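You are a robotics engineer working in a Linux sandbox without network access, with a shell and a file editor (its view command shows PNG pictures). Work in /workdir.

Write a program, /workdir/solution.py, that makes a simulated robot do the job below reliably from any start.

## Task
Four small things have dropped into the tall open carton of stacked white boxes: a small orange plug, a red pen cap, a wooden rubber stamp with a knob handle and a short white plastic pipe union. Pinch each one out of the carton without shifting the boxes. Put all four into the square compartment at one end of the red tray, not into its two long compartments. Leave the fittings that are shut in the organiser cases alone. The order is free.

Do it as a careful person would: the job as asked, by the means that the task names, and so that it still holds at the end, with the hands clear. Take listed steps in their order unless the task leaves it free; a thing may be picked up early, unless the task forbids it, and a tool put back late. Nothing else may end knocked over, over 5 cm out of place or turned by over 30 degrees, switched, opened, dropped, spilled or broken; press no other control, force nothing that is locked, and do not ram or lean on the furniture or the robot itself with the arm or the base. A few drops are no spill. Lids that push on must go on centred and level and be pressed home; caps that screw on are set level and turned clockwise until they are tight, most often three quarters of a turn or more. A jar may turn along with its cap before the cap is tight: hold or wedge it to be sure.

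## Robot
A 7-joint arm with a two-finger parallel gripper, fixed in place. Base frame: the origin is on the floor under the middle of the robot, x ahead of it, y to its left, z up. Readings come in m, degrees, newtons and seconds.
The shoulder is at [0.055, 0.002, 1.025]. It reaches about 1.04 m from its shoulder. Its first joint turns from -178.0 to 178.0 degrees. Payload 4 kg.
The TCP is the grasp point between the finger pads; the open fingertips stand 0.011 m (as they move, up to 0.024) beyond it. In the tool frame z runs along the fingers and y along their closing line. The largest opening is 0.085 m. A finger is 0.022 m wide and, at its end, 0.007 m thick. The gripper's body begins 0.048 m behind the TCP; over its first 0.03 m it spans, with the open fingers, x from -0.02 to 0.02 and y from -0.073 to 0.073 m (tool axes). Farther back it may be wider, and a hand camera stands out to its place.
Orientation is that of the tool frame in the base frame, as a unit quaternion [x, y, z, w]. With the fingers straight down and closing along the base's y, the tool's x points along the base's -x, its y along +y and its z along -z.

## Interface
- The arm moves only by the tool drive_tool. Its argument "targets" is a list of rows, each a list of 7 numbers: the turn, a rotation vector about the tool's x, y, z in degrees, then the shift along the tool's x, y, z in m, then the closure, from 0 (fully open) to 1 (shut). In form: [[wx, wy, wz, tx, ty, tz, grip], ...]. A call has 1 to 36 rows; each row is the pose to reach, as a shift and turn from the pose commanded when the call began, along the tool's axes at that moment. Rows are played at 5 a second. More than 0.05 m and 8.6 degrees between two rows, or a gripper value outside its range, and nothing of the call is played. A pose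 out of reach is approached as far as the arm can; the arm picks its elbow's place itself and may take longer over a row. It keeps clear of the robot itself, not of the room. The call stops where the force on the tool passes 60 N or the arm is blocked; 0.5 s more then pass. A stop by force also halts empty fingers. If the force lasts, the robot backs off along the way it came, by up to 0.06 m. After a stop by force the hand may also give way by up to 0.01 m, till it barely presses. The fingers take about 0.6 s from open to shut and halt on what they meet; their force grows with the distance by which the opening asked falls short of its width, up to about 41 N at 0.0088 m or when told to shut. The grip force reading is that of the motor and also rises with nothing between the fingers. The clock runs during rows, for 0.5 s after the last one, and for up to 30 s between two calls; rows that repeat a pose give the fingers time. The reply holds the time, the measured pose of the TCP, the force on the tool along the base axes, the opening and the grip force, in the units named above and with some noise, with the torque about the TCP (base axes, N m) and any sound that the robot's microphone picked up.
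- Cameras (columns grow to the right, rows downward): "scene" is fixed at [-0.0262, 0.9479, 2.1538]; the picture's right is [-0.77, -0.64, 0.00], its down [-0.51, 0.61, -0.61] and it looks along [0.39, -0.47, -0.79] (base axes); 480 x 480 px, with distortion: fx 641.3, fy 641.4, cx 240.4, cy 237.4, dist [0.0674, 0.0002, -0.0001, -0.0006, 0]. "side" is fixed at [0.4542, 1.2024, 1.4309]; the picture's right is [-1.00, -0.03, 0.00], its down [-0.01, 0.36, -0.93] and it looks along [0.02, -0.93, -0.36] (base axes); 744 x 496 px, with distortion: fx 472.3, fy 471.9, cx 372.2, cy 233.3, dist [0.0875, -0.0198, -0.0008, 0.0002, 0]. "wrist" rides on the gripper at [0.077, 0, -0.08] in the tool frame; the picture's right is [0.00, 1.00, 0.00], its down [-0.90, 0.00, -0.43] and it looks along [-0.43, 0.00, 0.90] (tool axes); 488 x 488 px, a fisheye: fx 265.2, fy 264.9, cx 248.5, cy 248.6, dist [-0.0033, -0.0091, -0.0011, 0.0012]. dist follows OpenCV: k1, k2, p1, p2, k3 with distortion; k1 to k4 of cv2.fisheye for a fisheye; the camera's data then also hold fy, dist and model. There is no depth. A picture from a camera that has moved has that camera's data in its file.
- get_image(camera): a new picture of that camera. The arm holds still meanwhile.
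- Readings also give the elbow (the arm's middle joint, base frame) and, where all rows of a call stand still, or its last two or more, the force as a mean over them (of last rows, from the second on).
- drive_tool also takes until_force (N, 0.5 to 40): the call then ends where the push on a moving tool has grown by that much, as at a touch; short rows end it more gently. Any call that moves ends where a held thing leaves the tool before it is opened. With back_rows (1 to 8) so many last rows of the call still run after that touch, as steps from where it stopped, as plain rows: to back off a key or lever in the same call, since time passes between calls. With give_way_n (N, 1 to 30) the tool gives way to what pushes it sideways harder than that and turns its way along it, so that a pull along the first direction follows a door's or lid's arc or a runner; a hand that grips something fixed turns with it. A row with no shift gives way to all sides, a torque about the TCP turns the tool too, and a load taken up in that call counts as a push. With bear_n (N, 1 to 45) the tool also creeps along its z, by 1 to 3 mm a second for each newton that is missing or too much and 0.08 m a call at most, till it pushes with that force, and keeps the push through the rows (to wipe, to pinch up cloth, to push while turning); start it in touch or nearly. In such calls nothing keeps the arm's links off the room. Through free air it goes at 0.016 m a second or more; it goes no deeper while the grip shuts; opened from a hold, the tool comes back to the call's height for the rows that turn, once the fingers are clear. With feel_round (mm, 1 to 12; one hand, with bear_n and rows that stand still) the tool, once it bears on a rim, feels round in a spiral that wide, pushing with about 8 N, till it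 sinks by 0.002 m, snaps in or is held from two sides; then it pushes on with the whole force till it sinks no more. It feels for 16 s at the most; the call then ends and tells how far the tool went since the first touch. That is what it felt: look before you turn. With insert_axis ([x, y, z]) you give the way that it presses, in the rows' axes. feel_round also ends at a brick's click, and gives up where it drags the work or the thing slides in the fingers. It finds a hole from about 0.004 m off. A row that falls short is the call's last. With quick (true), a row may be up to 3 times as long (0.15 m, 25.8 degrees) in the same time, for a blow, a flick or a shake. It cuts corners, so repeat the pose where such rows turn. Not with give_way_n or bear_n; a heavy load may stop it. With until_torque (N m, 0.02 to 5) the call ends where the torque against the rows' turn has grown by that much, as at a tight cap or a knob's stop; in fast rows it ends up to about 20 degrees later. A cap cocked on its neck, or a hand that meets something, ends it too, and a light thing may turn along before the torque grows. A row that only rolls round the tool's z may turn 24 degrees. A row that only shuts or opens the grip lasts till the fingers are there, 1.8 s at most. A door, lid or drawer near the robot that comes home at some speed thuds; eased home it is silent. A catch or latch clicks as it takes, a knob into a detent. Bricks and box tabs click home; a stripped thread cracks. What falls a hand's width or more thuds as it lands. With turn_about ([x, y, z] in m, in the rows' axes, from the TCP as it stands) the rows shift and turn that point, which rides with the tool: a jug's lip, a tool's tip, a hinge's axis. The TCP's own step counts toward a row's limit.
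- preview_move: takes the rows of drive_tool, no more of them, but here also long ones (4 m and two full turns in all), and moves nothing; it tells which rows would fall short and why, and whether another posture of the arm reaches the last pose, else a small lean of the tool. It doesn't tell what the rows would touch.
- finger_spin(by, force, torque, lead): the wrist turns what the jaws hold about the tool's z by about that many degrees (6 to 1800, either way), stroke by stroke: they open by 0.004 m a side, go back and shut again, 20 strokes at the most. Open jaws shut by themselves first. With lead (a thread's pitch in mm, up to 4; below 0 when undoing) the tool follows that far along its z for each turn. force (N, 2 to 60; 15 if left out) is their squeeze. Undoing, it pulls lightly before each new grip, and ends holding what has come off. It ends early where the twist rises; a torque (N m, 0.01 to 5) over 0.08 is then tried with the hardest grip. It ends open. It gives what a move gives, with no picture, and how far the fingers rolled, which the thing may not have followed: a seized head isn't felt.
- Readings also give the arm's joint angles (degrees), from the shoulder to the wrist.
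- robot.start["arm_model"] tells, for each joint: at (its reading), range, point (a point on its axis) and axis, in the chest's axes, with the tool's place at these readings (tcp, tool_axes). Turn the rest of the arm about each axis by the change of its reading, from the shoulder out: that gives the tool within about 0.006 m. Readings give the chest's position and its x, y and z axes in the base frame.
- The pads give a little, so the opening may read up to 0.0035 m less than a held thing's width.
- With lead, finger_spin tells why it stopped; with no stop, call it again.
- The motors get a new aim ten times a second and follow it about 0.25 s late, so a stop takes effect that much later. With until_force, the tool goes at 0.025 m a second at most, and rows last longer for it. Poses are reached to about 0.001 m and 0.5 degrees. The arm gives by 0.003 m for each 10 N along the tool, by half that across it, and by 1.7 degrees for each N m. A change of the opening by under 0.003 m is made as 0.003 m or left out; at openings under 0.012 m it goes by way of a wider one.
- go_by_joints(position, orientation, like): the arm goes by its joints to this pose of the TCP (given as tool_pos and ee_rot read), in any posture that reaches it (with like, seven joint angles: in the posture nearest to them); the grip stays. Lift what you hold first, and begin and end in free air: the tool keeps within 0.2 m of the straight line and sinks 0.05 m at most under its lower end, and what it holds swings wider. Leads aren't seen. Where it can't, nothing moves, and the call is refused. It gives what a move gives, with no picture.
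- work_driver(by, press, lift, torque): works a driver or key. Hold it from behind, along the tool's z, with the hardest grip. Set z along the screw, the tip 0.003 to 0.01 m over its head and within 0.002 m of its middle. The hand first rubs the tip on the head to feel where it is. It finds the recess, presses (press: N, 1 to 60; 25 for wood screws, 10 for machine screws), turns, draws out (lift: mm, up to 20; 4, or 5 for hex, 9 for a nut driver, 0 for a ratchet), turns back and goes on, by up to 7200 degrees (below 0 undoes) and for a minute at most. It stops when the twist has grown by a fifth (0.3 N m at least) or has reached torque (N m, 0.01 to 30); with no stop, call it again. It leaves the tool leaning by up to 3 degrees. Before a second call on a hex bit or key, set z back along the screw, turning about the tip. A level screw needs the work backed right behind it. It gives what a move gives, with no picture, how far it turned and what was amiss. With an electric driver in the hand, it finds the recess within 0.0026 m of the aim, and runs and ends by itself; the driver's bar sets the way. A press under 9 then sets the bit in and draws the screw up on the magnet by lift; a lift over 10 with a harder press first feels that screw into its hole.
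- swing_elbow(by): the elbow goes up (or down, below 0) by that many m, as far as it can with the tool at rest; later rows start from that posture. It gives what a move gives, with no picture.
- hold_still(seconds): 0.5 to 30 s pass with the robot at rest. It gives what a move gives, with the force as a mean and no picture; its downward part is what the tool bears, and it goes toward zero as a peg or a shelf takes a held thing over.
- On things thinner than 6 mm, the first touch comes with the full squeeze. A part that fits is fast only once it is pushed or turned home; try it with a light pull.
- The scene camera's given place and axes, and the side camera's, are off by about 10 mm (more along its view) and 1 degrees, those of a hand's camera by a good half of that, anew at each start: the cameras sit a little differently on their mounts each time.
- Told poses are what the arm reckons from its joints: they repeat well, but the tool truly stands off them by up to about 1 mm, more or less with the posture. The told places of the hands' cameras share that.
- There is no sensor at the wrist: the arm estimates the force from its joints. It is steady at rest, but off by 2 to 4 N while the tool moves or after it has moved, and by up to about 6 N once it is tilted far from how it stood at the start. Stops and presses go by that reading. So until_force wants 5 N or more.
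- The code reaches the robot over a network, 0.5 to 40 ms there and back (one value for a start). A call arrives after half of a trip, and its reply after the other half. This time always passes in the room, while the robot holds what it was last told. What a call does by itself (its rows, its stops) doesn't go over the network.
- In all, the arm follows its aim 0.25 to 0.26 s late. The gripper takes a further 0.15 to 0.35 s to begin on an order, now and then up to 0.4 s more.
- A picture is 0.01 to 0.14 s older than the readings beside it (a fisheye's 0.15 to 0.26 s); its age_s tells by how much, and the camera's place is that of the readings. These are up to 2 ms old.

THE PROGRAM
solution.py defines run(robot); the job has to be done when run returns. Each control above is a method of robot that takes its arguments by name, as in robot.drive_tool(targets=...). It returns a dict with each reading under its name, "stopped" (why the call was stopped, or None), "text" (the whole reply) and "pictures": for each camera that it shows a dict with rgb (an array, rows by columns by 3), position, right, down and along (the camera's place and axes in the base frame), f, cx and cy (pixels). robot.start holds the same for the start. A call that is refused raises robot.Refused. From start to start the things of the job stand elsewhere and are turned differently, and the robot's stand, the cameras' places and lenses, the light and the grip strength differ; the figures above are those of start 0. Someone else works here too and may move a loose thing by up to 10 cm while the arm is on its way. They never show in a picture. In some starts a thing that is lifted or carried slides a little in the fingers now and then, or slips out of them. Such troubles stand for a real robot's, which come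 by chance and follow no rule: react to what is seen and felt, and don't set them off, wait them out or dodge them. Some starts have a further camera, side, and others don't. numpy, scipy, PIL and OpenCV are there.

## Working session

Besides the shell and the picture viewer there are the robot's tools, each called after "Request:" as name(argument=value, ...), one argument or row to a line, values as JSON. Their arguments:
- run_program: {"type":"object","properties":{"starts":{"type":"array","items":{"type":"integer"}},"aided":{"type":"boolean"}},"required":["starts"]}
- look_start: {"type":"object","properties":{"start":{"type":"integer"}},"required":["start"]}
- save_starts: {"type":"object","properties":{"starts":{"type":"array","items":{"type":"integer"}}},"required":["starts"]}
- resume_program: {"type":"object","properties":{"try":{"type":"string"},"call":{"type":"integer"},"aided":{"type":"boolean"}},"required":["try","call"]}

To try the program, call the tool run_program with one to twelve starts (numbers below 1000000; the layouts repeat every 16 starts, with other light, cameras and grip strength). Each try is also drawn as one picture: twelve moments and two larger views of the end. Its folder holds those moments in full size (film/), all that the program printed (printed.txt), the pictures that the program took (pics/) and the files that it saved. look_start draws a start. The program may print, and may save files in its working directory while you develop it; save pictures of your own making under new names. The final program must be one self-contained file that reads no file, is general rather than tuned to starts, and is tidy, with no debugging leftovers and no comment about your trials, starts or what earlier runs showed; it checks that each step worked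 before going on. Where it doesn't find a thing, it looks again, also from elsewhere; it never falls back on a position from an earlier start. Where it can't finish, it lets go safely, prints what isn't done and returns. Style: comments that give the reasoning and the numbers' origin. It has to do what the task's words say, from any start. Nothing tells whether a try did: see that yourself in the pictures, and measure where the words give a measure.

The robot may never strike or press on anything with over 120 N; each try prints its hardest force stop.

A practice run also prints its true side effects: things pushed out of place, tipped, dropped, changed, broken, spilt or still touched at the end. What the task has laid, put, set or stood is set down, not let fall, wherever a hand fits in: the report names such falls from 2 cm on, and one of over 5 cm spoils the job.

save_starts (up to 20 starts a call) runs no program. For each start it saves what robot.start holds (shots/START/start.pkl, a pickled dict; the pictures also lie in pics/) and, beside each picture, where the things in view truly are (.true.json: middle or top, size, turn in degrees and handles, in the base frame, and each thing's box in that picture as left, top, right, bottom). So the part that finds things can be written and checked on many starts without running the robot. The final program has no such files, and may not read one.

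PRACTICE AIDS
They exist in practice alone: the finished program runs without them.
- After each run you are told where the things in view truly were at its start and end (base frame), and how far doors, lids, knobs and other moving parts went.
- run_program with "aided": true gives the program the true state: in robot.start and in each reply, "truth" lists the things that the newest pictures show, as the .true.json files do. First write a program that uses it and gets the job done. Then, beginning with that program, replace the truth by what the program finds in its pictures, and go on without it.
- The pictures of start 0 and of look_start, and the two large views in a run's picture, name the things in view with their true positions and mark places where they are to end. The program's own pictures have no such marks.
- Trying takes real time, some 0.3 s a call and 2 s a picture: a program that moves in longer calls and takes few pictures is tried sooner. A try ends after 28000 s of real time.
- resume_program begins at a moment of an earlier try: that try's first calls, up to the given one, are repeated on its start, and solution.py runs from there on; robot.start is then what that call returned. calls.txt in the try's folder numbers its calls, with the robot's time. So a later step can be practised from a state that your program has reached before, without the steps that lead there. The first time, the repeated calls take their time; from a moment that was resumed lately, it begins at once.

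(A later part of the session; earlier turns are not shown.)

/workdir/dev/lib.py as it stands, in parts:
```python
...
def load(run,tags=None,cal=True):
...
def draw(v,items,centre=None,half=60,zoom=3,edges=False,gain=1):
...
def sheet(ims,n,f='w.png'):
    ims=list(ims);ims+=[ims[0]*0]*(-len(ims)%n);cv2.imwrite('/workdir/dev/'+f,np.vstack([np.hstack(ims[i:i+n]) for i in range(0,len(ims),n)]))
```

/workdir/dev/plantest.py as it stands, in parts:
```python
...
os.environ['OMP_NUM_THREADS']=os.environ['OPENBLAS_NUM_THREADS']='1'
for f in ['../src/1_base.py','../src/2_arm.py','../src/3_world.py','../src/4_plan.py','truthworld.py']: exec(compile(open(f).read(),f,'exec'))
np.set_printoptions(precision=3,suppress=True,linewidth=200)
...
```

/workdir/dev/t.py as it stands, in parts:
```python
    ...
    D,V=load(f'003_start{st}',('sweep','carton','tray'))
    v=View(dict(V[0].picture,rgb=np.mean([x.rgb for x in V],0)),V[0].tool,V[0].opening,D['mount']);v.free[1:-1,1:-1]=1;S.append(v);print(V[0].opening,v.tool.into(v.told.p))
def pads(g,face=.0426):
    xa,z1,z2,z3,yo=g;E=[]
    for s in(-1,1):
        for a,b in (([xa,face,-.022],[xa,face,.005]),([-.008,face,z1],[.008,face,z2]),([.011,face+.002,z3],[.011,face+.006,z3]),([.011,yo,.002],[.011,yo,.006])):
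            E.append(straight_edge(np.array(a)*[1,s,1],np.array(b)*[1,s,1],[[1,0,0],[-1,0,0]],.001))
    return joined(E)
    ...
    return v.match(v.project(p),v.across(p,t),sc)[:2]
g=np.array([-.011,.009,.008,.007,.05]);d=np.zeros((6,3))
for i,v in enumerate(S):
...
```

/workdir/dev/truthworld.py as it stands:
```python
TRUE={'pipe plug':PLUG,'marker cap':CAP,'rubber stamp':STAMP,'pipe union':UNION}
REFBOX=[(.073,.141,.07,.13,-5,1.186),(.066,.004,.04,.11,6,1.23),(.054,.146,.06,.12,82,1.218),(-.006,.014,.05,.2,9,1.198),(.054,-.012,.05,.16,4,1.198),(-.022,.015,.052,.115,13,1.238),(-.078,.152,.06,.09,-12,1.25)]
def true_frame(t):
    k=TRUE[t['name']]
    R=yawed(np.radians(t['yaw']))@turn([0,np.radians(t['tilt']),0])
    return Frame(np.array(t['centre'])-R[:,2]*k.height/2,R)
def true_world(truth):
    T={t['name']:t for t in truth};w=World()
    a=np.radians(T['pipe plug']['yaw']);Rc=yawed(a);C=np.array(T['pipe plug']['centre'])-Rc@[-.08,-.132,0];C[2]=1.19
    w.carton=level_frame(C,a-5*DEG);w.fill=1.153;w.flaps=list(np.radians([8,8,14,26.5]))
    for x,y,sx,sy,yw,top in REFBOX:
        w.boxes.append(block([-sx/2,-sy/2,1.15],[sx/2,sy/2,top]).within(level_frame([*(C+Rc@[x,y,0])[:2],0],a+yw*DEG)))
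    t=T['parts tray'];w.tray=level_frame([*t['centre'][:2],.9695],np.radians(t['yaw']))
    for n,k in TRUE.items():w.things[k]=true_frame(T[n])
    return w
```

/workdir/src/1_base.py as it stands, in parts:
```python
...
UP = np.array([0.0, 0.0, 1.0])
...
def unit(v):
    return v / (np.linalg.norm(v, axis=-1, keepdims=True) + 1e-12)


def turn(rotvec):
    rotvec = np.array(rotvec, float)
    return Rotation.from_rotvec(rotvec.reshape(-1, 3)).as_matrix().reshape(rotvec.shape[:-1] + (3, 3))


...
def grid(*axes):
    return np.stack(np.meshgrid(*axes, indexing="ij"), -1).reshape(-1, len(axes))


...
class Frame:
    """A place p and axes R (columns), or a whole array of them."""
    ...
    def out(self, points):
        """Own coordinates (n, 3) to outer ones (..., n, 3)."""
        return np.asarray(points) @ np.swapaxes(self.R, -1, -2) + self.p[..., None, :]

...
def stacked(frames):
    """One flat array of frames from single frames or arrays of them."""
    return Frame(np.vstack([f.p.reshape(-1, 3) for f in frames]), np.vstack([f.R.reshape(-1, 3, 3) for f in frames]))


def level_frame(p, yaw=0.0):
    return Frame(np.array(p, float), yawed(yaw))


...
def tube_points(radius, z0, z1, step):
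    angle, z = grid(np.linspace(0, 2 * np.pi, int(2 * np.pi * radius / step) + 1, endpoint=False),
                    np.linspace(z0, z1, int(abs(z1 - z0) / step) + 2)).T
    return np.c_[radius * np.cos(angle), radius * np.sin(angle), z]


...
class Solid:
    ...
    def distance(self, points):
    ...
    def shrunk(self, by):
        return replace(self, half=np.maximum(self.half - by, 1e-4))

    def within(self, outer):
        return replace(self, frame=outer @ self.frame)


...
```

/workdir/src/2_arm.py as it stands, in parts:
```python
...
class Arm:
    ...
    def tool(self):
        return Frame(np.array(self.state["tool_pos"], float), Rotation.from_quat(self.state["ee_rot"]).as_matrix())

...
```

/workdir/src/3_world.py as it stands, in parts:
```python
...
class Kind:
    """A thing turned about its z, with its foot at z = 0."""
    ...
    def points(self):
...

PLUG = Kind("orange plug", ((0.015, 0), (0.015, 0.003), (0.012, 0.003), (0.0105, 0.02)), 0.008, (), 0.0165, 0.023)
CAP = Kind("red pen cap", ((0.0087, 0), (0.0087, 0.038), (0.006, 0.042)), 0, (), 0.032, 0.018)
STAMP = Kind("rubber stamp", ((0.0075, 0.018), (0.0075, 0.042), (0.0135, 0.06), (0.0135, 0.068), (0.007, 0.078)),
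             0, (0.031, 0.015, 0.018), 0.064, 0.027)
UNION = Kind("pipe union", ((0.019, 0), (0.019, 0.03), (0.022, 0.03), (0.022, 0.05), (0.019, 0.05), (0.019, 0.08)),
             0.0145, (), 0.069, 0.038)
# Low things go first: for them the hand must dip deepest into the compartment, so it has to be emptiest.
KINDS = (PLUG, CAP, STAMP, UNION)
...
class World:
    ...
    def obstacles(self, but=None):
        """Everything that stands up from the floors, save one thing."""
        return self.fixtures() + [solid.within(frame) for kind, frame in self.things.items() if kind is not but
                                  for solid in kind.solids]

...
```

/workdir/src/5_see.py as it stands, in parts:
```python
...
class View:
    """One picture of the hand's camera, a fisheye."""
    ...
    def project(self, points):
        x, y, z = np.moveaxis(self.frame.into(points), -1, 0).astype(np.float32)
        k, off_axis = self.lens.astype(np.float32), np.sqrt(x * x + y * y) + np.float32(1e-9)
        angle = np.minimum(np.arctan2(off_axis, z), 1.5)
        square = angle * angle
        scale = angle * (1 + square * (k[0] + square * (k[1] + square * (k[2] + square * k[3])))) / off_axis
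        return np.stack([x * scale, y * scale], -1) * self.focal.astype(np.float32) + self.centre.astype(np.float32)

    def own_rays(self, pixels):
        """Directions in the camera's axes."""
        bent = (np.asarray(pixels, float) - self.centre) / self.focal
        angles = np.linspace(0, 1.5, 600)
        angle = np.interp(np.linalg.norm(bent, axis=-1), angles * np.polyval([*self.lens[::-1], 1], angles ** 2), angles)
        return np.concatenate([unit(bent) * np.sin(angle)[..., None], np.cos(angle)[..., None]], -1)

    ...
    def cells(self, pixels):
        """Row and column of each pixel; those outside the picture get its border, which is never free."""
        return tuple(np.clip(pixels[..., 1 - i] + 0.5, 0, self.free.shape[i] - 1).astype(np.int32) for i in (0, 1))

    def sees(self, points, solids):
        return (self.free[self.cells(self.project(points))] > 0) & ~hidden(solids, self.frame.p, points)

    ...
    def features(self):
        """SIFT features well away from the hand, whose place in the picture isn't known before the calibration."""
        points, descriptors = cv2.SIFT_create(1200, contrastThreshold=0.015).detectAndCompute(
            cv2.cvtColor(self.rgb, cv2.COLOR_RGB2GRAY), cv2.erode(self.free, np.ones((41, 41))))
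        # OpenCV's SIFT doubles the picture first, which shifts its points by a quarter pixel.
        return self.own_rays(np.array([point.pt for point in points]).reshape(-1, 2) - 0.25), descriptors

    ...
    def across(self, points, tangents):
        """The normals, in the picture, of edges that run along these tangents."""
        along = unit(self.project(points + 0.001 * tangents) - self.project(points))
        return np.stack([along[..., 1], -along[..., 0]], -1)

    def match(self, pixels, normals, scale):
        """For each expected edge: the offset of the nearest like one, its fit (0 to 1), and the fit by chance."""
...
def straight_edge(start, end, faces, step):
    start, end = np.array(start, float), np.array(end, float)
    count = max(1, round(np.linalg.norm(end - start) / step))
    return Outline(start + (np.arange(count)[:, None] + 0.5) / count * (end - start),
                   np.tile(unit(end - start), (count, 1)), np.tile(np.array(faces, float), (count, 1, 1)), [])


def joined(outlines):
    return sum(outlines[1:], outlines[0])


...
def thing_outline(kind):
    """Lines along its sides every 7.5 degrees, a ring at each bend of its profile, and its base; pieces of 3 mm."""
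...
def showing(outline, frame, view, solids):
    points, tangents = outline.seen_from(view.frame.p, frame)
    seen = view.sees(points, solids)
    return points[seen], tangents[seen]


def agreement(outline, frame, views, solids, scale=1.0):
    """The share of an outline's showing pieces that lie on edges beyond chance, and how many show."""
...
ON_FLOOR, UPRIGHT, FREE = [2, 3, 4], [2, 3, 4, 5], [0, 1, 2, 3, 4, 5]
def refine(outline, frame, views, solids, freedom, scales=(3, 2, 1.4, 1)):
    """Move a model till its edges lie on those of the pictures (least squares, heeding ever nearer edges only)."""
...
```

View /workdir/dev/w.png

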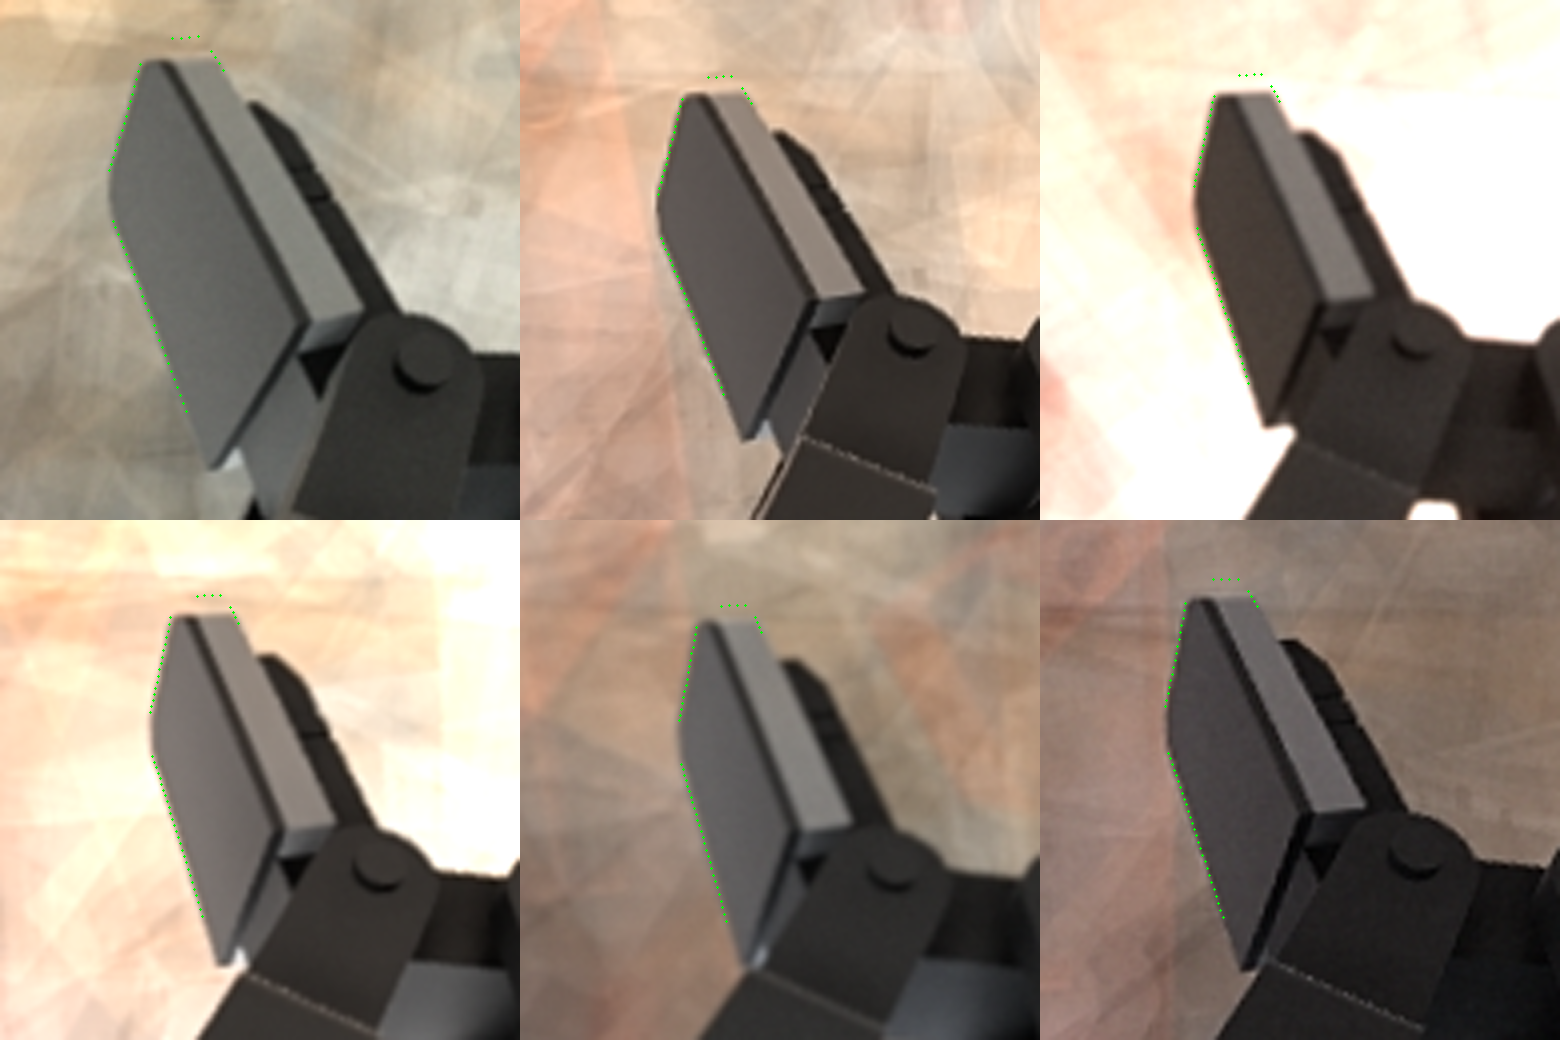

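```bash
cd /workdir/dev; sed -i 's/g=np.array(\[-.011,.009,.008,.007,.05\])/g=np.array([-.011,.010,.010,.0075,.049])/; s/\[.011,face+.002,z3\],\[.011,face+.006,z3\]/[.011,face+.002,z3],[.011,face+.005,z3]/; s/\[.011,yo,.002\],\[.011,yo,.006\]/[.011,yo,.000],[.011,yo,.005]/; s/\[-.008,face,z1\],\[.008,face,z2\]/[-.007,face,z1],[.005,face,z2]/' t.py
sed -i 's/print(V\[0\].opening,v.tool.into(v.told.p))/m=stacked([x.tool.inverse@x.told for x in V]);print(m.p.mean(0),m.p.std(0)*1000,Rotation.from_matrix(m.R).as_rotvec(True).mean(0),Rotation.from_matrix(m.R).as_rotvec(True).std(0))/' t.py; python t.py
```

```text
[ 0.076  -0.0004 -0.0801] [0.2761 0.4013 0.2331] [-19.9879 -19.8886  88.4338] [0.0546 0.0446 0.0539]
[ 0.0761  0.0006 -0.08  ] [0.2499 0.374  0.2185] [-20.144  -19.9354  88.377 ] [0.0664 0.1009 0.0556]
[ 0.0767  0.001  -0.0796] [0.4796 0.2389 0.3291] [-20.0205 -19.9689  88.3634] [0.0584 0.0462 0.0417]
[ 0.0764  0.0005 -0.08  ] [0.2832 0.2462 0.2005] [-19.985  -19.9546  88.361 ] [0.0609 0.0441 0.0428]
[ 0.0764  0.0004 -0.08  ] [0.3686 0.3547 0.2166] [-19.9125 -20.0347  88.4557] [0.0756 0.0713 0.0487]
[ 0.0764 -0.0009 -0.0797] [0.3632 0.2844 0.2575] [-19.9271 -19.9321  88.3475] [0.0811 0.0681 0.0461]
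[[-0.1786 -0.0475  0.2763]
 [-1.2976  1.1461  1.167 ]
 [ 0.3673  0.8212 -0.424 ]
 [-0.9993  0.7609 -0.6716]
 [-1.6229  1.2739 -0.8088]
 [-0.5833 -0.9349  1.1602]]
[-11.3925  10.4365  10.5452   5.9054  48.4671] [[ 0.3423 -0.0518 -0.1054]
 [-0.8655  1.1349  0.5269]
 [ 1.0312  0.8112 -0.4303]
 [-0.4029  0.7578 -0.7884]
 [-1.0556  1.2797 -1.0453]
 [-0.1073 -0.947   0.7961]] 0.08550581336021423 10.231118649383667
```

View /workdir/dev/w.png

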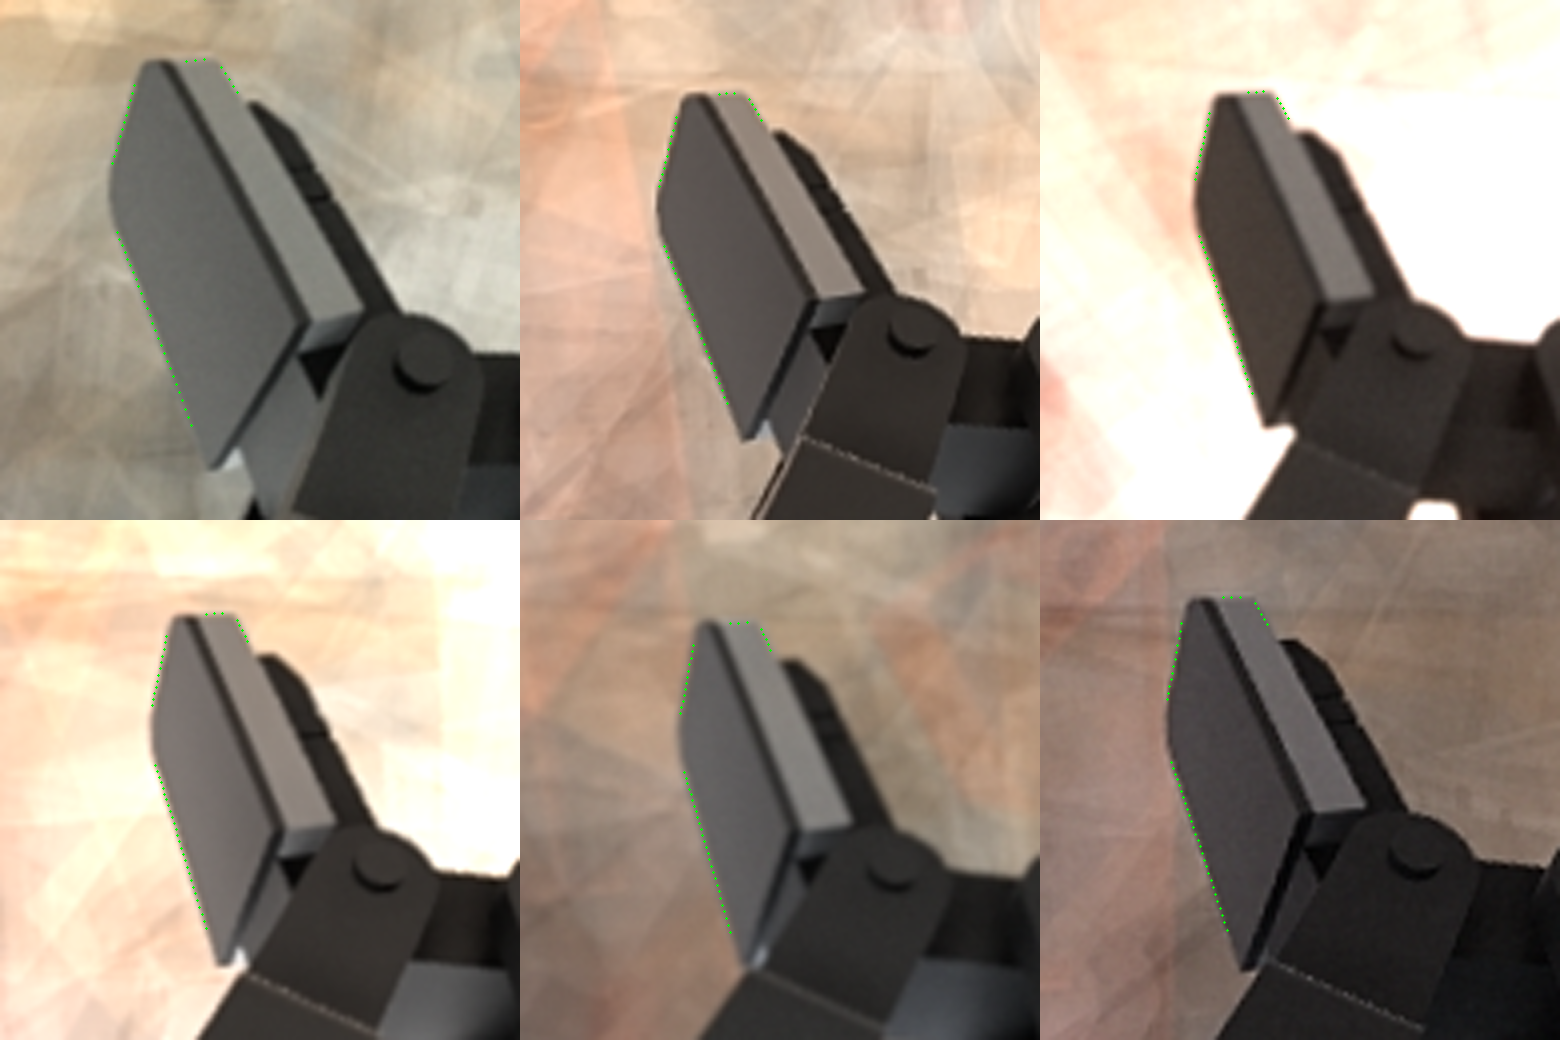

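```bash
cd /workdir/dev; cat > t.py <<'E'
from lib import *
def pads(face=.0426):
    E=[]
    for s in(-1,1):
        for a,b in (([-.0114,face,-.022],[-.0114,face,.005]),([-.007,face,.0105],[.005,face,.0105]),([.011,face+.002,.0059],[.011,face+.005,.0059])):
            E.append(straight_edge(np.array(a)*[1,s,1],np.array(b)*[1,s,1],[[1,0,0],[-1,0,0]],.001))
    return joined(E)
NOM=Frame(np.array([.0764,0,-.08]),turn(np.radians([-19.99,-19.95,88.39])))
for st in (0,3,5,6,9,10):
    D,V=load(f'003_start{st}',('sweep','carton','tray'))
    sv=View(dict(V[0].picture,rgb=np.mean([x.rgb for x in V],0)),V[0].tool,V[0].opening,D['mount']);sv.free[1:-1,1:-1]=1
    o=pads();f=refine(o,sv.tool,[sv],[],[3,4,5],(8,5,3,2,1));p=f.out(o.points);t=o.tangents@f.R.T;n=sv.across(p,t);off,fit,_=sv.match(sv.project(p),n,1)
    pr=sv.own_rays(sv.project(p)+n*off[:,None])[fit>.5];pp,pt=o.points[fit>.5],o.tangents[fit>.5]
    C=[v for v in V if v.tag=='carton'];T={}
    for v in C:T.update(v.truth)
    w=true_world(list(T.values())+[t for t in D['start']['truth'] if t['name']=='parts tray'])
    pairs=[]
    for (i,a),(j,b) in itertools.combinations(enumerate(V),2):
        pairs+=[(i,j,*a.features[0][m.queryIdx],*b.features[0][m.trainIdx]) for m,k in cv2.BFMatcher().knnMatch(a.features[1],b.features[1],k=2) if m.distance<.7*k.distance]
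    pairs=np.array(pairs);I,J=pairs[:,:2].T.astype(int);A,B=pairs[:,2:5],pairs[:,5:]
    for name,src,pw,pv in (('told',0,0,0),('tool',1,0,0),('told+pad',0,3,0),('tool+pad',1,3,0),('told+pad+pv',0,3,1),('tool+pad+pv',1,3,1)):
        told=stacked([v.tool@NOM if src else v.told for v in V]);n=len(V)
        def cams(x):
            c=told@Frame(x[3:6],turn(x[:3]))
            return c@Frame(x[6:].reshape(n,6)[:,3:],turn(x[6:].reshape(n,6)[:,:3])) if len(x)>6 else c
        def res(x):
            c=cams(x);a=np.einsum('nij,nj->ni',c.R[I],A);b=np.einsum('nij,nj->ni',c.R[J],B);t=c.p[J]-c.p[I];na=np.cross(t,a);nb=np.cross(t,b)
            e=(na*b).sum(1)/np.sqrt((na*na+nb*nb).sum(1))*265
            m=NOM@Frame(x[3:6],turn(x[:3]));N=unit(np.cross(pp-m.p,pt));ep=((pr@m.R.T)*N).sum(1)*265
            return np.r_[e,ep*pw,x[6:]/np.tile([.001]*3+[.0004]*3,n)[:len(x)-6]*.3]
        loss=lambda z:np.where(np.arange(len(z))<len(I),np.array([np.log1p(z),1/(1+z),-1/(1+z)**2]),np.array([z,1+0*z,0*z]))
        x=np.zeros(6)
        for fs in(2,.3):x=least_squares(res,x,loss=loss,f_scale=fs,x_scale=.01).x
        if pv:x=least_squares(res,np.r_[x,np.zeros(6*n)],loss=loss,f_scale=.3,x_scale=.01).x
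        c=cams(x)
        for i,v in enumerate(V):v.frame=c[i]
        E=np.array([refine(thing_outline(k),w.things[k],C,[s.shrunk(.002) for s in w.obstacles(k)],UPRIGHT).p-w.things[k].p for k in KINDS])
        print(st,f'{name:12}',(E.mean(0)*1000).round(1),'med %.3f'%np.median(abs(res(x)[:len(I)])),(x[3:6]*1000).round(1),np.degrees(x[:3]).round(2))
E
python t.py
```

```text
0 told         [-0.2 -0.6  0.4] med 0.361 [-1.6 -1.5 12. ] [ 0.31 -0.03  0.26]
0 tool         [ 0.5 -0.4 -0.8] med 0.398 [-1.4 -0.9 13.1] [ 0.46 -0.03  0.33]
0 told+pad     [-0.7 -0.5  0.4] med 0.360 [-2.  -0.9 12. ] [0.36 0.   0.24]
0 tool+pad     [-0.1 -0.3  0.4] med 0.409 [-2.  -0.7 12. ] [ 0.46 -0.01  0.27]
0 told+pad+pv  [-0.7 -0.5  0.4] med 0.287 [-2.2 -0.9 12. ] [0.36 0.04 0.19]
0 tool+pad+pv  [-0.2 -0.5  0.6] med 0.290 [-2.1 -0.8 12. ] [0.39 0.03 0.2 ]
3 told         [-0.3 -2.1 -0.6] med 0.349 [-5.5  0.7 -7. ] [-0.03 -0.07  0.25]
3 tool         [-0.2  0.2  0.7] med 0.419 [-6.4 -0.2 -7.5] [-0.12 -0.02  0.26]
3 told+pad     [-0.7 -1.8  0.1] med 0.344 [-6.3  0.8 -7.7] [-0.04 -0.02  0.25]
3 tool+pad     [-0.9 -0.2  0.8] med 0.425 [-6.2  0.8 -7.7] [-0.06 -0.04  0.24]
3 told+pad+pv  [-1.  -1.6  0.3] med 0.304 [-6.2  0.8 -7.7] [-0.07 -0.04  0.22]
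3 tool+pad+pv  [-1.1 -0.1  0.7] med 0.306 [-6.2  0.7 -7.7] [-0.11 -0.05  0.23]
5 told         [-0.5 -1.1  0.9] med 0.570 [ -0.   -4.4 -13.4] [-0.35 -0.25  0.71]
5 tool         [-0.3  0.4  1. ] med 0.588 [  0.   -5.2 -13.5] [-0.3  -0.25  0.75]
5 told+pad     [-0.2 -1.2 -0.5] med 0.585 [  0.6  -4.2 -12.3] [-0.31 -0.31  0.68]
5 tool+pad     [-0.6  0.  -0.6] med 0.615 [  0.6  -4.  -12.4] [-0.19 -0.31  0.72]
5 told+pad+pv  [-0.3 -1.  -0.9] med 0.536 [  0.7  -4.3 -12.3] [-0.33 -0.38  0.7 ]
5 tool+pad+pv  [-0.9  0.1 -0.8] med 0.544 [  0.7  -4.3 -12.3] [-0.33 -0.38  0.71]
6 told         [-0.9 -1.   0.7] med 0.319 [ 4.8  0.5 -9. ] [ 0.1   0.34 -0.29]
6 tool         [-1.7 -0.4  2.4] med 0.360 [  4.9  -0.  -10.3] [ 0.01  0.29 -0.37]
6 told+pad     [-0.5 -0.5  0.1] med 0.322 [ 4.4 -0.  -8.5] [ 0.08  0.36 -0.31]
6 tool+pad     [-1.2  0.1  0.5] med 0.373 [ 4.5 -0.1 -8.5] [ 0.04  0.32 -0.36]
6 told+pad+pv  [-0.8 -0.4  0.4] med 0.242 [ 4.4 -0.1 -8.5] [ 0.06  0.34 -0.37]
6 tool+pad+pv  [-1.3  0.1  0.4] med 0.243 [ 4.5 -0.1 -8.5] [ 0.03  0.32 -0.37]
9 told         [-3.5  1.5  3.2] med 0.359 [  8.3   0.7 -12. ] [0.3  0.27 0.06]
9 tool         [-3.   0.4  2.7] med 0.428 [  8.4  -0.2 -11.9] [0.31 0.25 0.19]
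9 told+pad     [-2.6  0.9  2.5] med 0.371 [  7.1  -0.4 -11.4] [0.24 0.35 0.07]
9 tool+pad     [-2.3  0.5  2.2] med 0.443 [  7.3  -0.2 -11.4] [0.32 0.31 0.16]
9 told+pad+pv  [-2.5  0.8  2.7] med 0.309 [  7.1  -0.4 -11.4] [0.26 0.36 0.06]
9 tool+pad+pv  [-2.4  0.8  2.8] med 0.315 [  7.2  -0.3 -11.4] [0.28 0.31 0.09]
10 told         [-1.2  0.7  0. ] med 0.465 [ 6.5  7.2 -2.9] [-0.45 -0.07 -0.08]
10 tool         [-1.  -0.1  0.4] med 0.530 [ 6.6  7.1 -3.2] [-0.45 -0.15 -0.09]
10 told+pad     [-1.2  0.8  0.5] med 0.478 [ 6.4  6.8 -3.4] [-0.49 -0.08 -0.11]
10 tool+pad     [-1.  -0.1  0.7] med 0.525 [ 6.6  6.9 -3.4] [-0.47 -0.15 -0.11]
10 told+pad+pv  [-1.2  1.1  0.6] med 0.414 [ 6.5  6.9 -3.4] [-0.44 -0.1  -0.14]
10 tool+pad+pv  [-1.   0.   0.6] med 0.414 [ 6.5  6.9 -3.4] [-0.44 -0.12 -0.13]
```

```bash
cd /workdir/dev; cat > t.py <<'E'
from lib import *
ims=[]
for st in (0,6):
    D,V=load(f'003_start{st}',('sweep','carton','tray','side'))
    C=[v for v in V if v.tag=='carton'];T={}
    for v in C:T.update(v.truth)
    w=true_world(list(T.values())+[t for t in D['start']['truth'] if t['name']=='parts tray']);print([(n,T[n]['size']) for n in TRUE])
    for k in KINDS:
        S=[s.shrunk(.002) for s in w.obstacles(k)];o=thing_outline(k);W=[v for v in V if v.tag[:4]=='side'];f=refine(o,w.things[k],C+W,S,UPRIGHT)
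        v=W[{PLUG:1,CAP:0,STAMP:2,UNION:1}[k]]
        ims.append(draw(v,[(showing(o,f,v,S)[0],(0,255,0))],f.out([[0,0,k.height/2]])[0],half=80 if k.height>.05 else 40,zoom=3 if k.height>.05 else 6,gain=1.3))
for run in ('005_start8',):
    D,V=load(run)
    for k,n in zip(KINDS,TRUE):
        W=[v for v in V if v.tag in('hover '+k.name,'at '+k.name)];o=thing_outline(k);f=refine(o,true_frame(W[0].truth[n]),W,[],UPRIGHT);v=W[1]
        ims.append(draw(v,[(showing(o,f,v,[])[0],(0,255,0))],f.out([[0,0,k.height/2]])[0],half=80 if k.height>.05 else 48,zoom=3 if k.height>.05 else 5,gain=1.5))
sheet(ims,4)
E
python t.py
```

```text
[('pipe plug', [0.032, 0.03, 0.02]), ('marker cap', [0.018, 0.02, 0.042]), ('rubber stamp', [0.062, 0.03, 0.078]), ('pipe union', [0.044, 0.044, 0.08])]
[('pipe plug', [0.032, 0.03, 0.02]), ('marker cap', [0.018, 0.02, 0.042]), ('rubber stamp', [0.062, 0.03, 0.078]), ('pipe union', [0.044, 0.044, 0.08])]
```

View /workdir/dev/w.png

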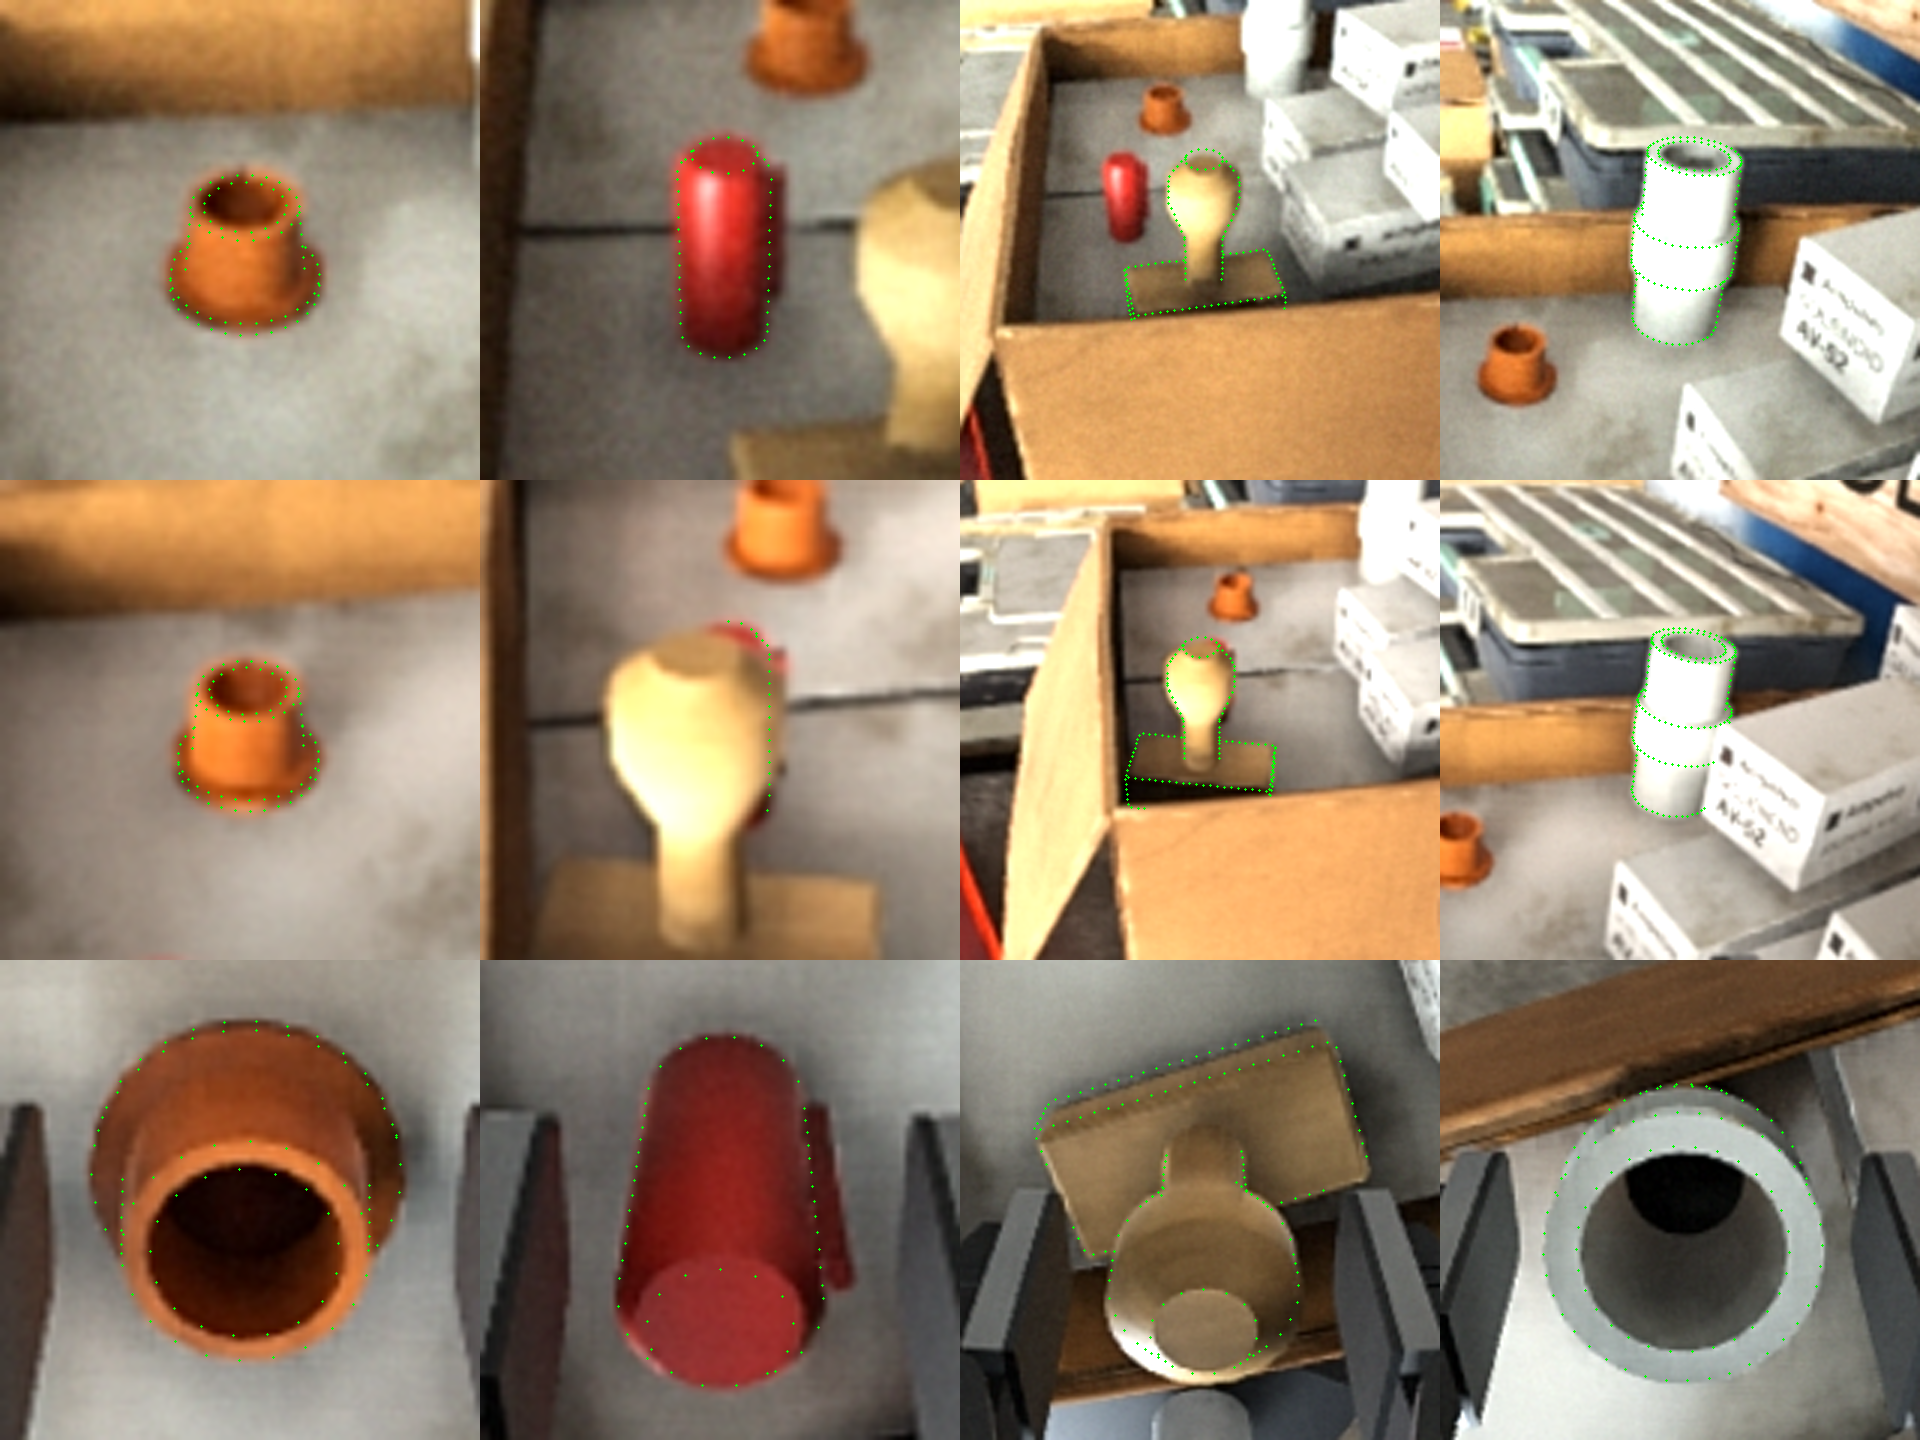

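```bash
cd /workdir/dev; cat > t.py <<'E'
from lib import *
import lib
k0=KINDS[int(sys.argv[1])];name=list(TRUE)[int(sys.argv[1])];cases=[]
for st in (0,3,6,10):
    D,V=load(f'003_start{st}',('sweep','carton','tray','side'));C=[v for v in V if v.tag=='carton'];T={}
    for v in C:T.update(v.truth)
    w=true_world(list(T.values())+[t for t in D['start']['truth'] if t['name']=='parts tray'])
    S=[s.shrunk(.002) for s in w.obstacles(k0) if s.distance(w.things[k0].p)<.15];cases.append([w.things[k0],C[::3]+[v for v in V if v.tag[:4]=='side'],S])
for run in ('005_start8','005_start2','005_start9','004_start0','004_start3'):
    D,V=load(run);W=[v for v in V if v.tag in('hover '+k0.name,'at '+k0.name)][-2:];cases.append([true_frame(W[0].truth[name]),W,[]])
mk={PLUG:lambda a,b,c,d,e:(((a,0),(a,b),(c,b),(d,.02)),e,()),
CAP:lambda a,b,c,d:(((a,0),(b,c),(d,.042)),0,()),
STAMP:lambda a,b,c,d,e,f,g,h,i,j:(((a,h),(a,b),(c,d),(e,f),(g,.078)),0,(i,j,h)),
UNION:lambda a,b,c,d,e:(((a,0),(a,c),(b,c),(b,d),(a,d),(a,.08)),e,())}[k0]
x=np.array({PLUG:[15,2,11.5,10.5,8.3],CAP:[8.7,8.7,38,6.5],STAMP:[7.5,42,13.5,60,13.5,68,7,18,31,15],UNION:[19,22,30,50,14.5]}[k0])/1000
def score(x):
    p,b,ba=mk(*x);k=replace(k0,profile=p,bore=b,base=ba);old=lib.UNION
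    if k0 is UNION:lib.UNION=k
    o=thing_outline(k);lib.UNION=old;F=[refine(o,f,V,S,UPRIGHT,(1.4,1)) for f,V,S in cases]
    return np.mean([agreement(o,f,c[1],c[2],.8)[0] for f,c in zip(F,cases)]),F
for c in cases:c[0]=refine(thing_outline(k0),c[0],c[1],c[2],UPRIGHT)
best,F=score(x);print(best,x*1000)
for step in (.002,.001,.0005,.0003):
    for i in range(len(x)):
        for s in(1,-1):
            while True:
                y=x.copy();y[i]+=s*step;v,G=score(y)
                if v<=best+.0005:break
                best,x,F=v,y,G
                for c,f in zip(cases,F):c[0]=f
print(name,best,x*1000,[round(f.p[2],4) for f in F])
E
(python t.py 0; python t.py 1; python t.py 3) > a.txt 2>&1 & python t.py 2 > b.txt 2>&1; wait; cat a.txt b.txt
```

```text
Traceback (most recent call last):
  File "/workdir/dev/t.py", line 22, in <module>
    best,F=score(x);print(best,x*1000)
           ~~~~~^^^
  File "/workdir/dev/t.py", line 19, in score
    o=thing_outline(k);lib.UNION=old;F=[refine(o,f,V,S,UPRIGHT,(1.4,1)) for f,V,S in cases]
  File "/workdir/src/5_see.py", line 212, in thing_outline
    + ((kind.bore, kind.height - 0.01),) * (kind.bore > 0))
      ~~~~~~~~~~~~~~~~~~~~~~~~~~~~~~~~~~~^~~~~~~~~~~~~~~~~
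TypeError: can't multiply sequence by non-int of type 'numpy.bool'
0.52610064 [ 8.7  8.7 38.   6.5]
marker cap 0.56503624 [ 8.5  8.7 39.5  6.8] [np.float64(1.1529), np.float64(1.1521), np.float64(1.1524), np.float64(1.1525), np.float64(1.1528), np.float64(1.1535), np.float64(1.1551), np.float64(1.1526), np.float64(1.1524)]
Traceback (most recent call last):
  File "/workdir/dev/t.py", line 22, in <module>
    best,F=score(x);print(best,x*1000)
           ~~~~~^^^
  File "/workdir/dev/t.py", line 19, in score
    o=thing_outline(k);lib.UNION=old;F=[refine(o,f,V,S,UPRIGHT,(1.4,1)) for f,V,S in cases]
  File "/workdir/src/5_see.py", line 212, in thing_outline
    + ((kind.bore, kind.height - 0.01),) * (kind.bore > 0))
      ~~~~~~~~~~~~~~~~~~~~~~~~~~~~~~~~~~~^~~~~~~~~~~~~~~~~
TypeError: can't multiply sequence by non-int of type 'numpy.bool'
0.37370875 [ 7.5 42.  13.5 60.  13.5 68.   7.  18.  31.  15. ]
rubber stamp 0.5218779 [ 7.8 43.  14.  57.5 14.  69.6  3.5 18.5 30.5 14.3] [np.float64(1.1559), np.float64(1.1549), np.float64(1.1544), np.float64(1.155), np.float64(1.1552), np.float64(1.1556), np.float64(1.1585), np.float64(1.1562), np.float64(1.1556)]
```

```bash
cd /workdir/dev; sed -i 's/\* (kind.bore > 0))/* int(kind.bore > 0))/' ../src/5_see.py
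python - <<'E'
s=open('t.py').read()
s=s.replace("STAMP:lambda a,b,c,d,e,f,g,h,i,j:(((a,h),(a,b),(c,d),(e,f),(g,.078)),0,(i,j,h))","STAMP:lambda a,b,c,d,e,f,g,h,i,j,m,n:(((a,h),(a,b),(c,d),(e,f),(m,n),(g,.078)),0,(i,j,h))")
s=s.replace("STAMP:[7.5,42,13.5,60,13.5,68,7,18,31,15]","STAMP:[7.5,44,13,57,14,66,6.8,20.5,30.5,14.3,12,73.5]")
s=s.replace("for c in cases:c[0]=refine(thing_outline(k0),c[0],c[1],c[2],UPRIGHT)","for c in cases:c[0]=refine(thing_outline(k0),c[0],c[1],c[2],UPRIGHT if k0 is not STAMP else ON_FLOOR)")
open('t.py','w').write(s)
E
(python t.py 0; python t.py 3) > a.txt 2>&1 & python t.py 2 > b.txt 2>&1; wait; cat a.txt b.txt | sed 's/np.float64//g'
```

```text
0.52844596 [15.   2.  11.5 10.5  8.3]
pipe plug 0.73203975 [16.   0.5 16.   8.5  9.3] [(1.1538), (1.1526), (1.1531), (1.1529), (1.1531), (1.1543), (1.1546), (1.1544), (1.1549)]
0.43296248 [19.  22.  30.  50.  14.5]
pipe union 0.5220287 [19.7 22.5 29.3 50.5 14.2] [(1.1534), (1.1555), (1.1531), (1.1528), (1.1494), (1.1524), (1.1535), (1.1502), (1.1509)]
0.42089564 [ 7.5 44.  13.  57.  14.  66.   6.8 20.5 30.5 14.3 12.  73.5]
rubber stamp 0.53193694 [ 8.  46.1 14.  58.3 14.  71.   5.8 20.5 30.5 14.1 12.  73.5] [(1.1539), (1.1528), (1.1527), (1.1533), (1.1537), (1.1534), (1.1568), (1.1545), (1.1538)]
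```

```bash
cd /workdir; python - <<'E'
s=open('src/3_world.py').read()
a=s.index('PLUG = Kind');b=s.index('# Low things go first')
s=s[:a]+'''PLUG = Kind("orange plug", ((0.0155, 0), (0.0155, 0.002), (0.0114, 0.002), (0.0106, 0.02)), 0.0086, (), 0.0165, 0.023)
CAP = Kind("red pen cap", ((0.0086, 0), (0.0086, 0.0395), (0.0068, 0.042)), 0, (), 0.032, 0.018)
STAMP = Kind("rubber stamp", ((0.008, 0.0205), (0.008, 0.046), (0.014, 0.0585), (0.014, 0.069), (0.0115, 0.074),
                              (0.0062, 0.078)), 0, (0.0305, 0.0145, 0.0205), 0.064, 0.028)
UNION = Kind("pipe union", ((0.0191, 0), (0.0191, 0.0295), (0.0222, 0.0295), (0.0222, 0.0505), (0.0191, 0.0505),
                            (0.0191, 0.08)), 0.0143, (), 0.069, 0.038)
'''+s[b:]
open('src/3_world.py','w').write(s)
E
cd dev; cat > t.py <<'E'
from lib import *
for run in sorted(os.path.basename(r) for r in glob.glob('../runs/00[45]*')):
    D,V=load(run);out=run[4:]
    for where,tags in (('C',('hover',)),('T',('left','end','over'))):
      for k,n in zip(KINDS,TRUE):
        H=[]
        for v in V:
            if v.tag.split()[0] in tags and n in v.truth and v.truth[n]['tilt']<2 and (v.truth[n]['centre'][2]>1.1)==(where=='C') and not(v.tag=='over '+k.name):
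                w=[s.within(true_frame(v.truth[m])) for m in TRUE if m!=n and m in v.truth for s in TRUE[m].solids]
                f=true_frame(v.truth[n]);p=f.out(np.c_[np.zeros((6,2)),np.linspace(.45,.95,6)*k.height]) if not k.bore else f.out(tube_points(k.profile[-1][0]-.0012,k.height,k.height,.006))
                if np.linalg.norm(v.frame.p-f.p)<.35:H+=list(v.hsv[v.cells(v.project(p[v.sees(p,w)]))])
        q=np.percentile(H,[15,85],axis=0) if H else np.zeros((2,3));out+=' %s%s %3.0f %3.0f %.2f %.2f|'%(where,k.name.split()[-1][0],*q[:,0],*q[:,1])
    v=V[-1];t=v.truth['parts tray'];f=level_frame([*t['centre'][:2],.9695],np.radians(t['yaw']));p=f.out(grid(np.linspace(-.17,.05,12),np.linspace(-.06,.06,8),[0]));q=np.percentile(v.hsv[v.cells(v.project(p[v.sees(p,[])]))],[5,95],axis=0)
    print(out,'tray %3.0f %3.0f %.2f %.2f'%(*q[:,0],*q[:,1]))
E
python t.py
```

```text
start0 Cp  21  24 0.75 0.95| Cc   3   5 0.80 0.83| Cs  32  34 0.52 0.60| Cu  51  75 0.07 0.12| Tp  11  16 0.75 0.84| Tc   3   4 0.77 0.86| Ts  33  36 0.42 0.56| Tu  83  97 0.05 0.06| tray   3  16 0.63 0.99
start3 Cp  18  21 0.75 0.92| Cc   3   4 0.82 0.84| Cs  28  31 0.56 0.65| Cu  28  39 0.12 0.44| Tp  12  17 0.70 0.86| Tc   3   5 0.70 0.84| Ts  30  32 0.52 0.59| Tu  21  36 0.10 0.21| tray   3   7 0.65 0.99
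start1 Cp  20  21 0.72 0.81| Cc   2   3 0.16 0.81| Cs  29  29 0.51 0.60| Cu  24  32 0.05 0.10| Tp   0   0 0.00 0.00| Tc   1   2 0.75 0.82| Ts  31  32 0.47 0.53| Tu  -7  12 0.01 0.04| tray   1   7 0.56 0.99
start2 Cp  18  22 0.76 0.92| Cc   4   5 0.78 0.84| Cs  26  31 0.45 0.64| Cu  40  41 0.12 0.13| Tp  12  17 0.69 0.88| Tc   3   4 0.77 0.84| Ts  29  33 0.52 0.62| Tu  25  45 0.07 0.15| tray   3  11 0.64 1.00
start4 Cp  22  24 0.72 0.78| Cc   3   4 0.80 0.82| Cs  29  33 0.53 0.61| Cu  37  64 0.07 0.20| Tp   6  14 0.68 0.88| Tc   3   4 0.73 0.80| Ts  31  35 0.49 0.61| Tu  20  67 0.05 0.15| tray   1   8 0.63 0.99
start5 Cp  19  20 0.72 0.89| Cc   3   6 0.68 0.78| Cs  28  30 0.52 0.59| Cu  34  39 0.11 0.15| Tp  13  18 0.69 0.81| Tc   1   3 0.72 0.76| Ts  29  29 0.51 0.60| Tu  25  34 0.09 0.12| tray   1   6 0.50 0.99
start6 Cp  21  23 0.76 0.85| Cc   3   4 0.79 0.84| Cs  27  31 0.52 0.61| Cu  32  41 0.08 0.19| Tp   9  16 0.81 0.88| Tc   3   3 0.82 0.84| Ts  33  34 0.45 0.56| Tu   0   0 0.00 0.00| tray   1  11 0.54 1.00
start7 Cp  21  23 0.71 0.81| Cc   3   4 0.70 0.81| Cs  30  33 0.55 0.58| Cu  46  63 0.06 0.10| Tp   0   0 0.00 0.00| Tc   0   0 0.00 0.00| Ts  33  35 0.52 0.56| Tu  45  83 0.04 0.05| tray   2   6 0.66 1.00
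start8 Cp  23  24 0.70 0.81| Cc   2   3 0.74 0.79| Cs  33  34 0.46 0.54| Cu  78 148 0.04 0.06| Tp   9  16 0.57 0.79| Tc   1   3 0.65 0.88| Ts  34  36 0.50 0.55| Tu -178 178 0.02 0.05| tray   3   8 0.63 0.99
start9 Cp  19  22 0.76 0.91| Cc   2   4 0.75 0.83| Cs  30  32 0.55 0.60| Cu  40  63 0.05 0.13| Tp  14  18 0.72 0.87| Tc   2   3 0.72 0.84| Ts  26  32 0.51 0.68| Tu  46  88 0.03 0.06| tray   3   8 0.57 0.99
```

```bash
cd /workdir/dev; cat > t.py <<'E'
from lib import *
D,V=load('005_start8');ims=[]
w=true_world(D['start']['truth'])
def tro(a,b,z=0): return joined([straight_edge(p,q,[UP,UP],.006) for p,q in (([-a,-b,z],[a,-b,z]),([-a,b,z],[a,b,z]),([a,-b,z],[a,b,z]),([-a,-b,z],[-a,b,z]))])
for i in (5,8,26):
    v=V[i];ims.append(draw(v,[(w.tray.out(tro(.185,.074).points),(0,255,0)),(w.tray.out(tro(.18,.069,-.0835).points),(255,255,0)),(w.tray.out(np.r_[np.linspace([.062,-.07,-.0165],[.062,.03,-.0165],20),np.linspace([-.18,0,-.0165],[.06,0,-.0165],30)]),(255,0,0))],half=160,zoom=2,gain=1.4))
for i in (0,18,27):
    v=V[i];ims.append(draw(v,[(w.carton.out(tro(.137,.217).points),(0,255,0)),(w.carton.out(tro(.127,.206,-.037).points),(255,255,0))],half=160,zoom=2,gain=1.6))
sheet(ims,3)
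E
python t.py
```

```text
(no output)
```

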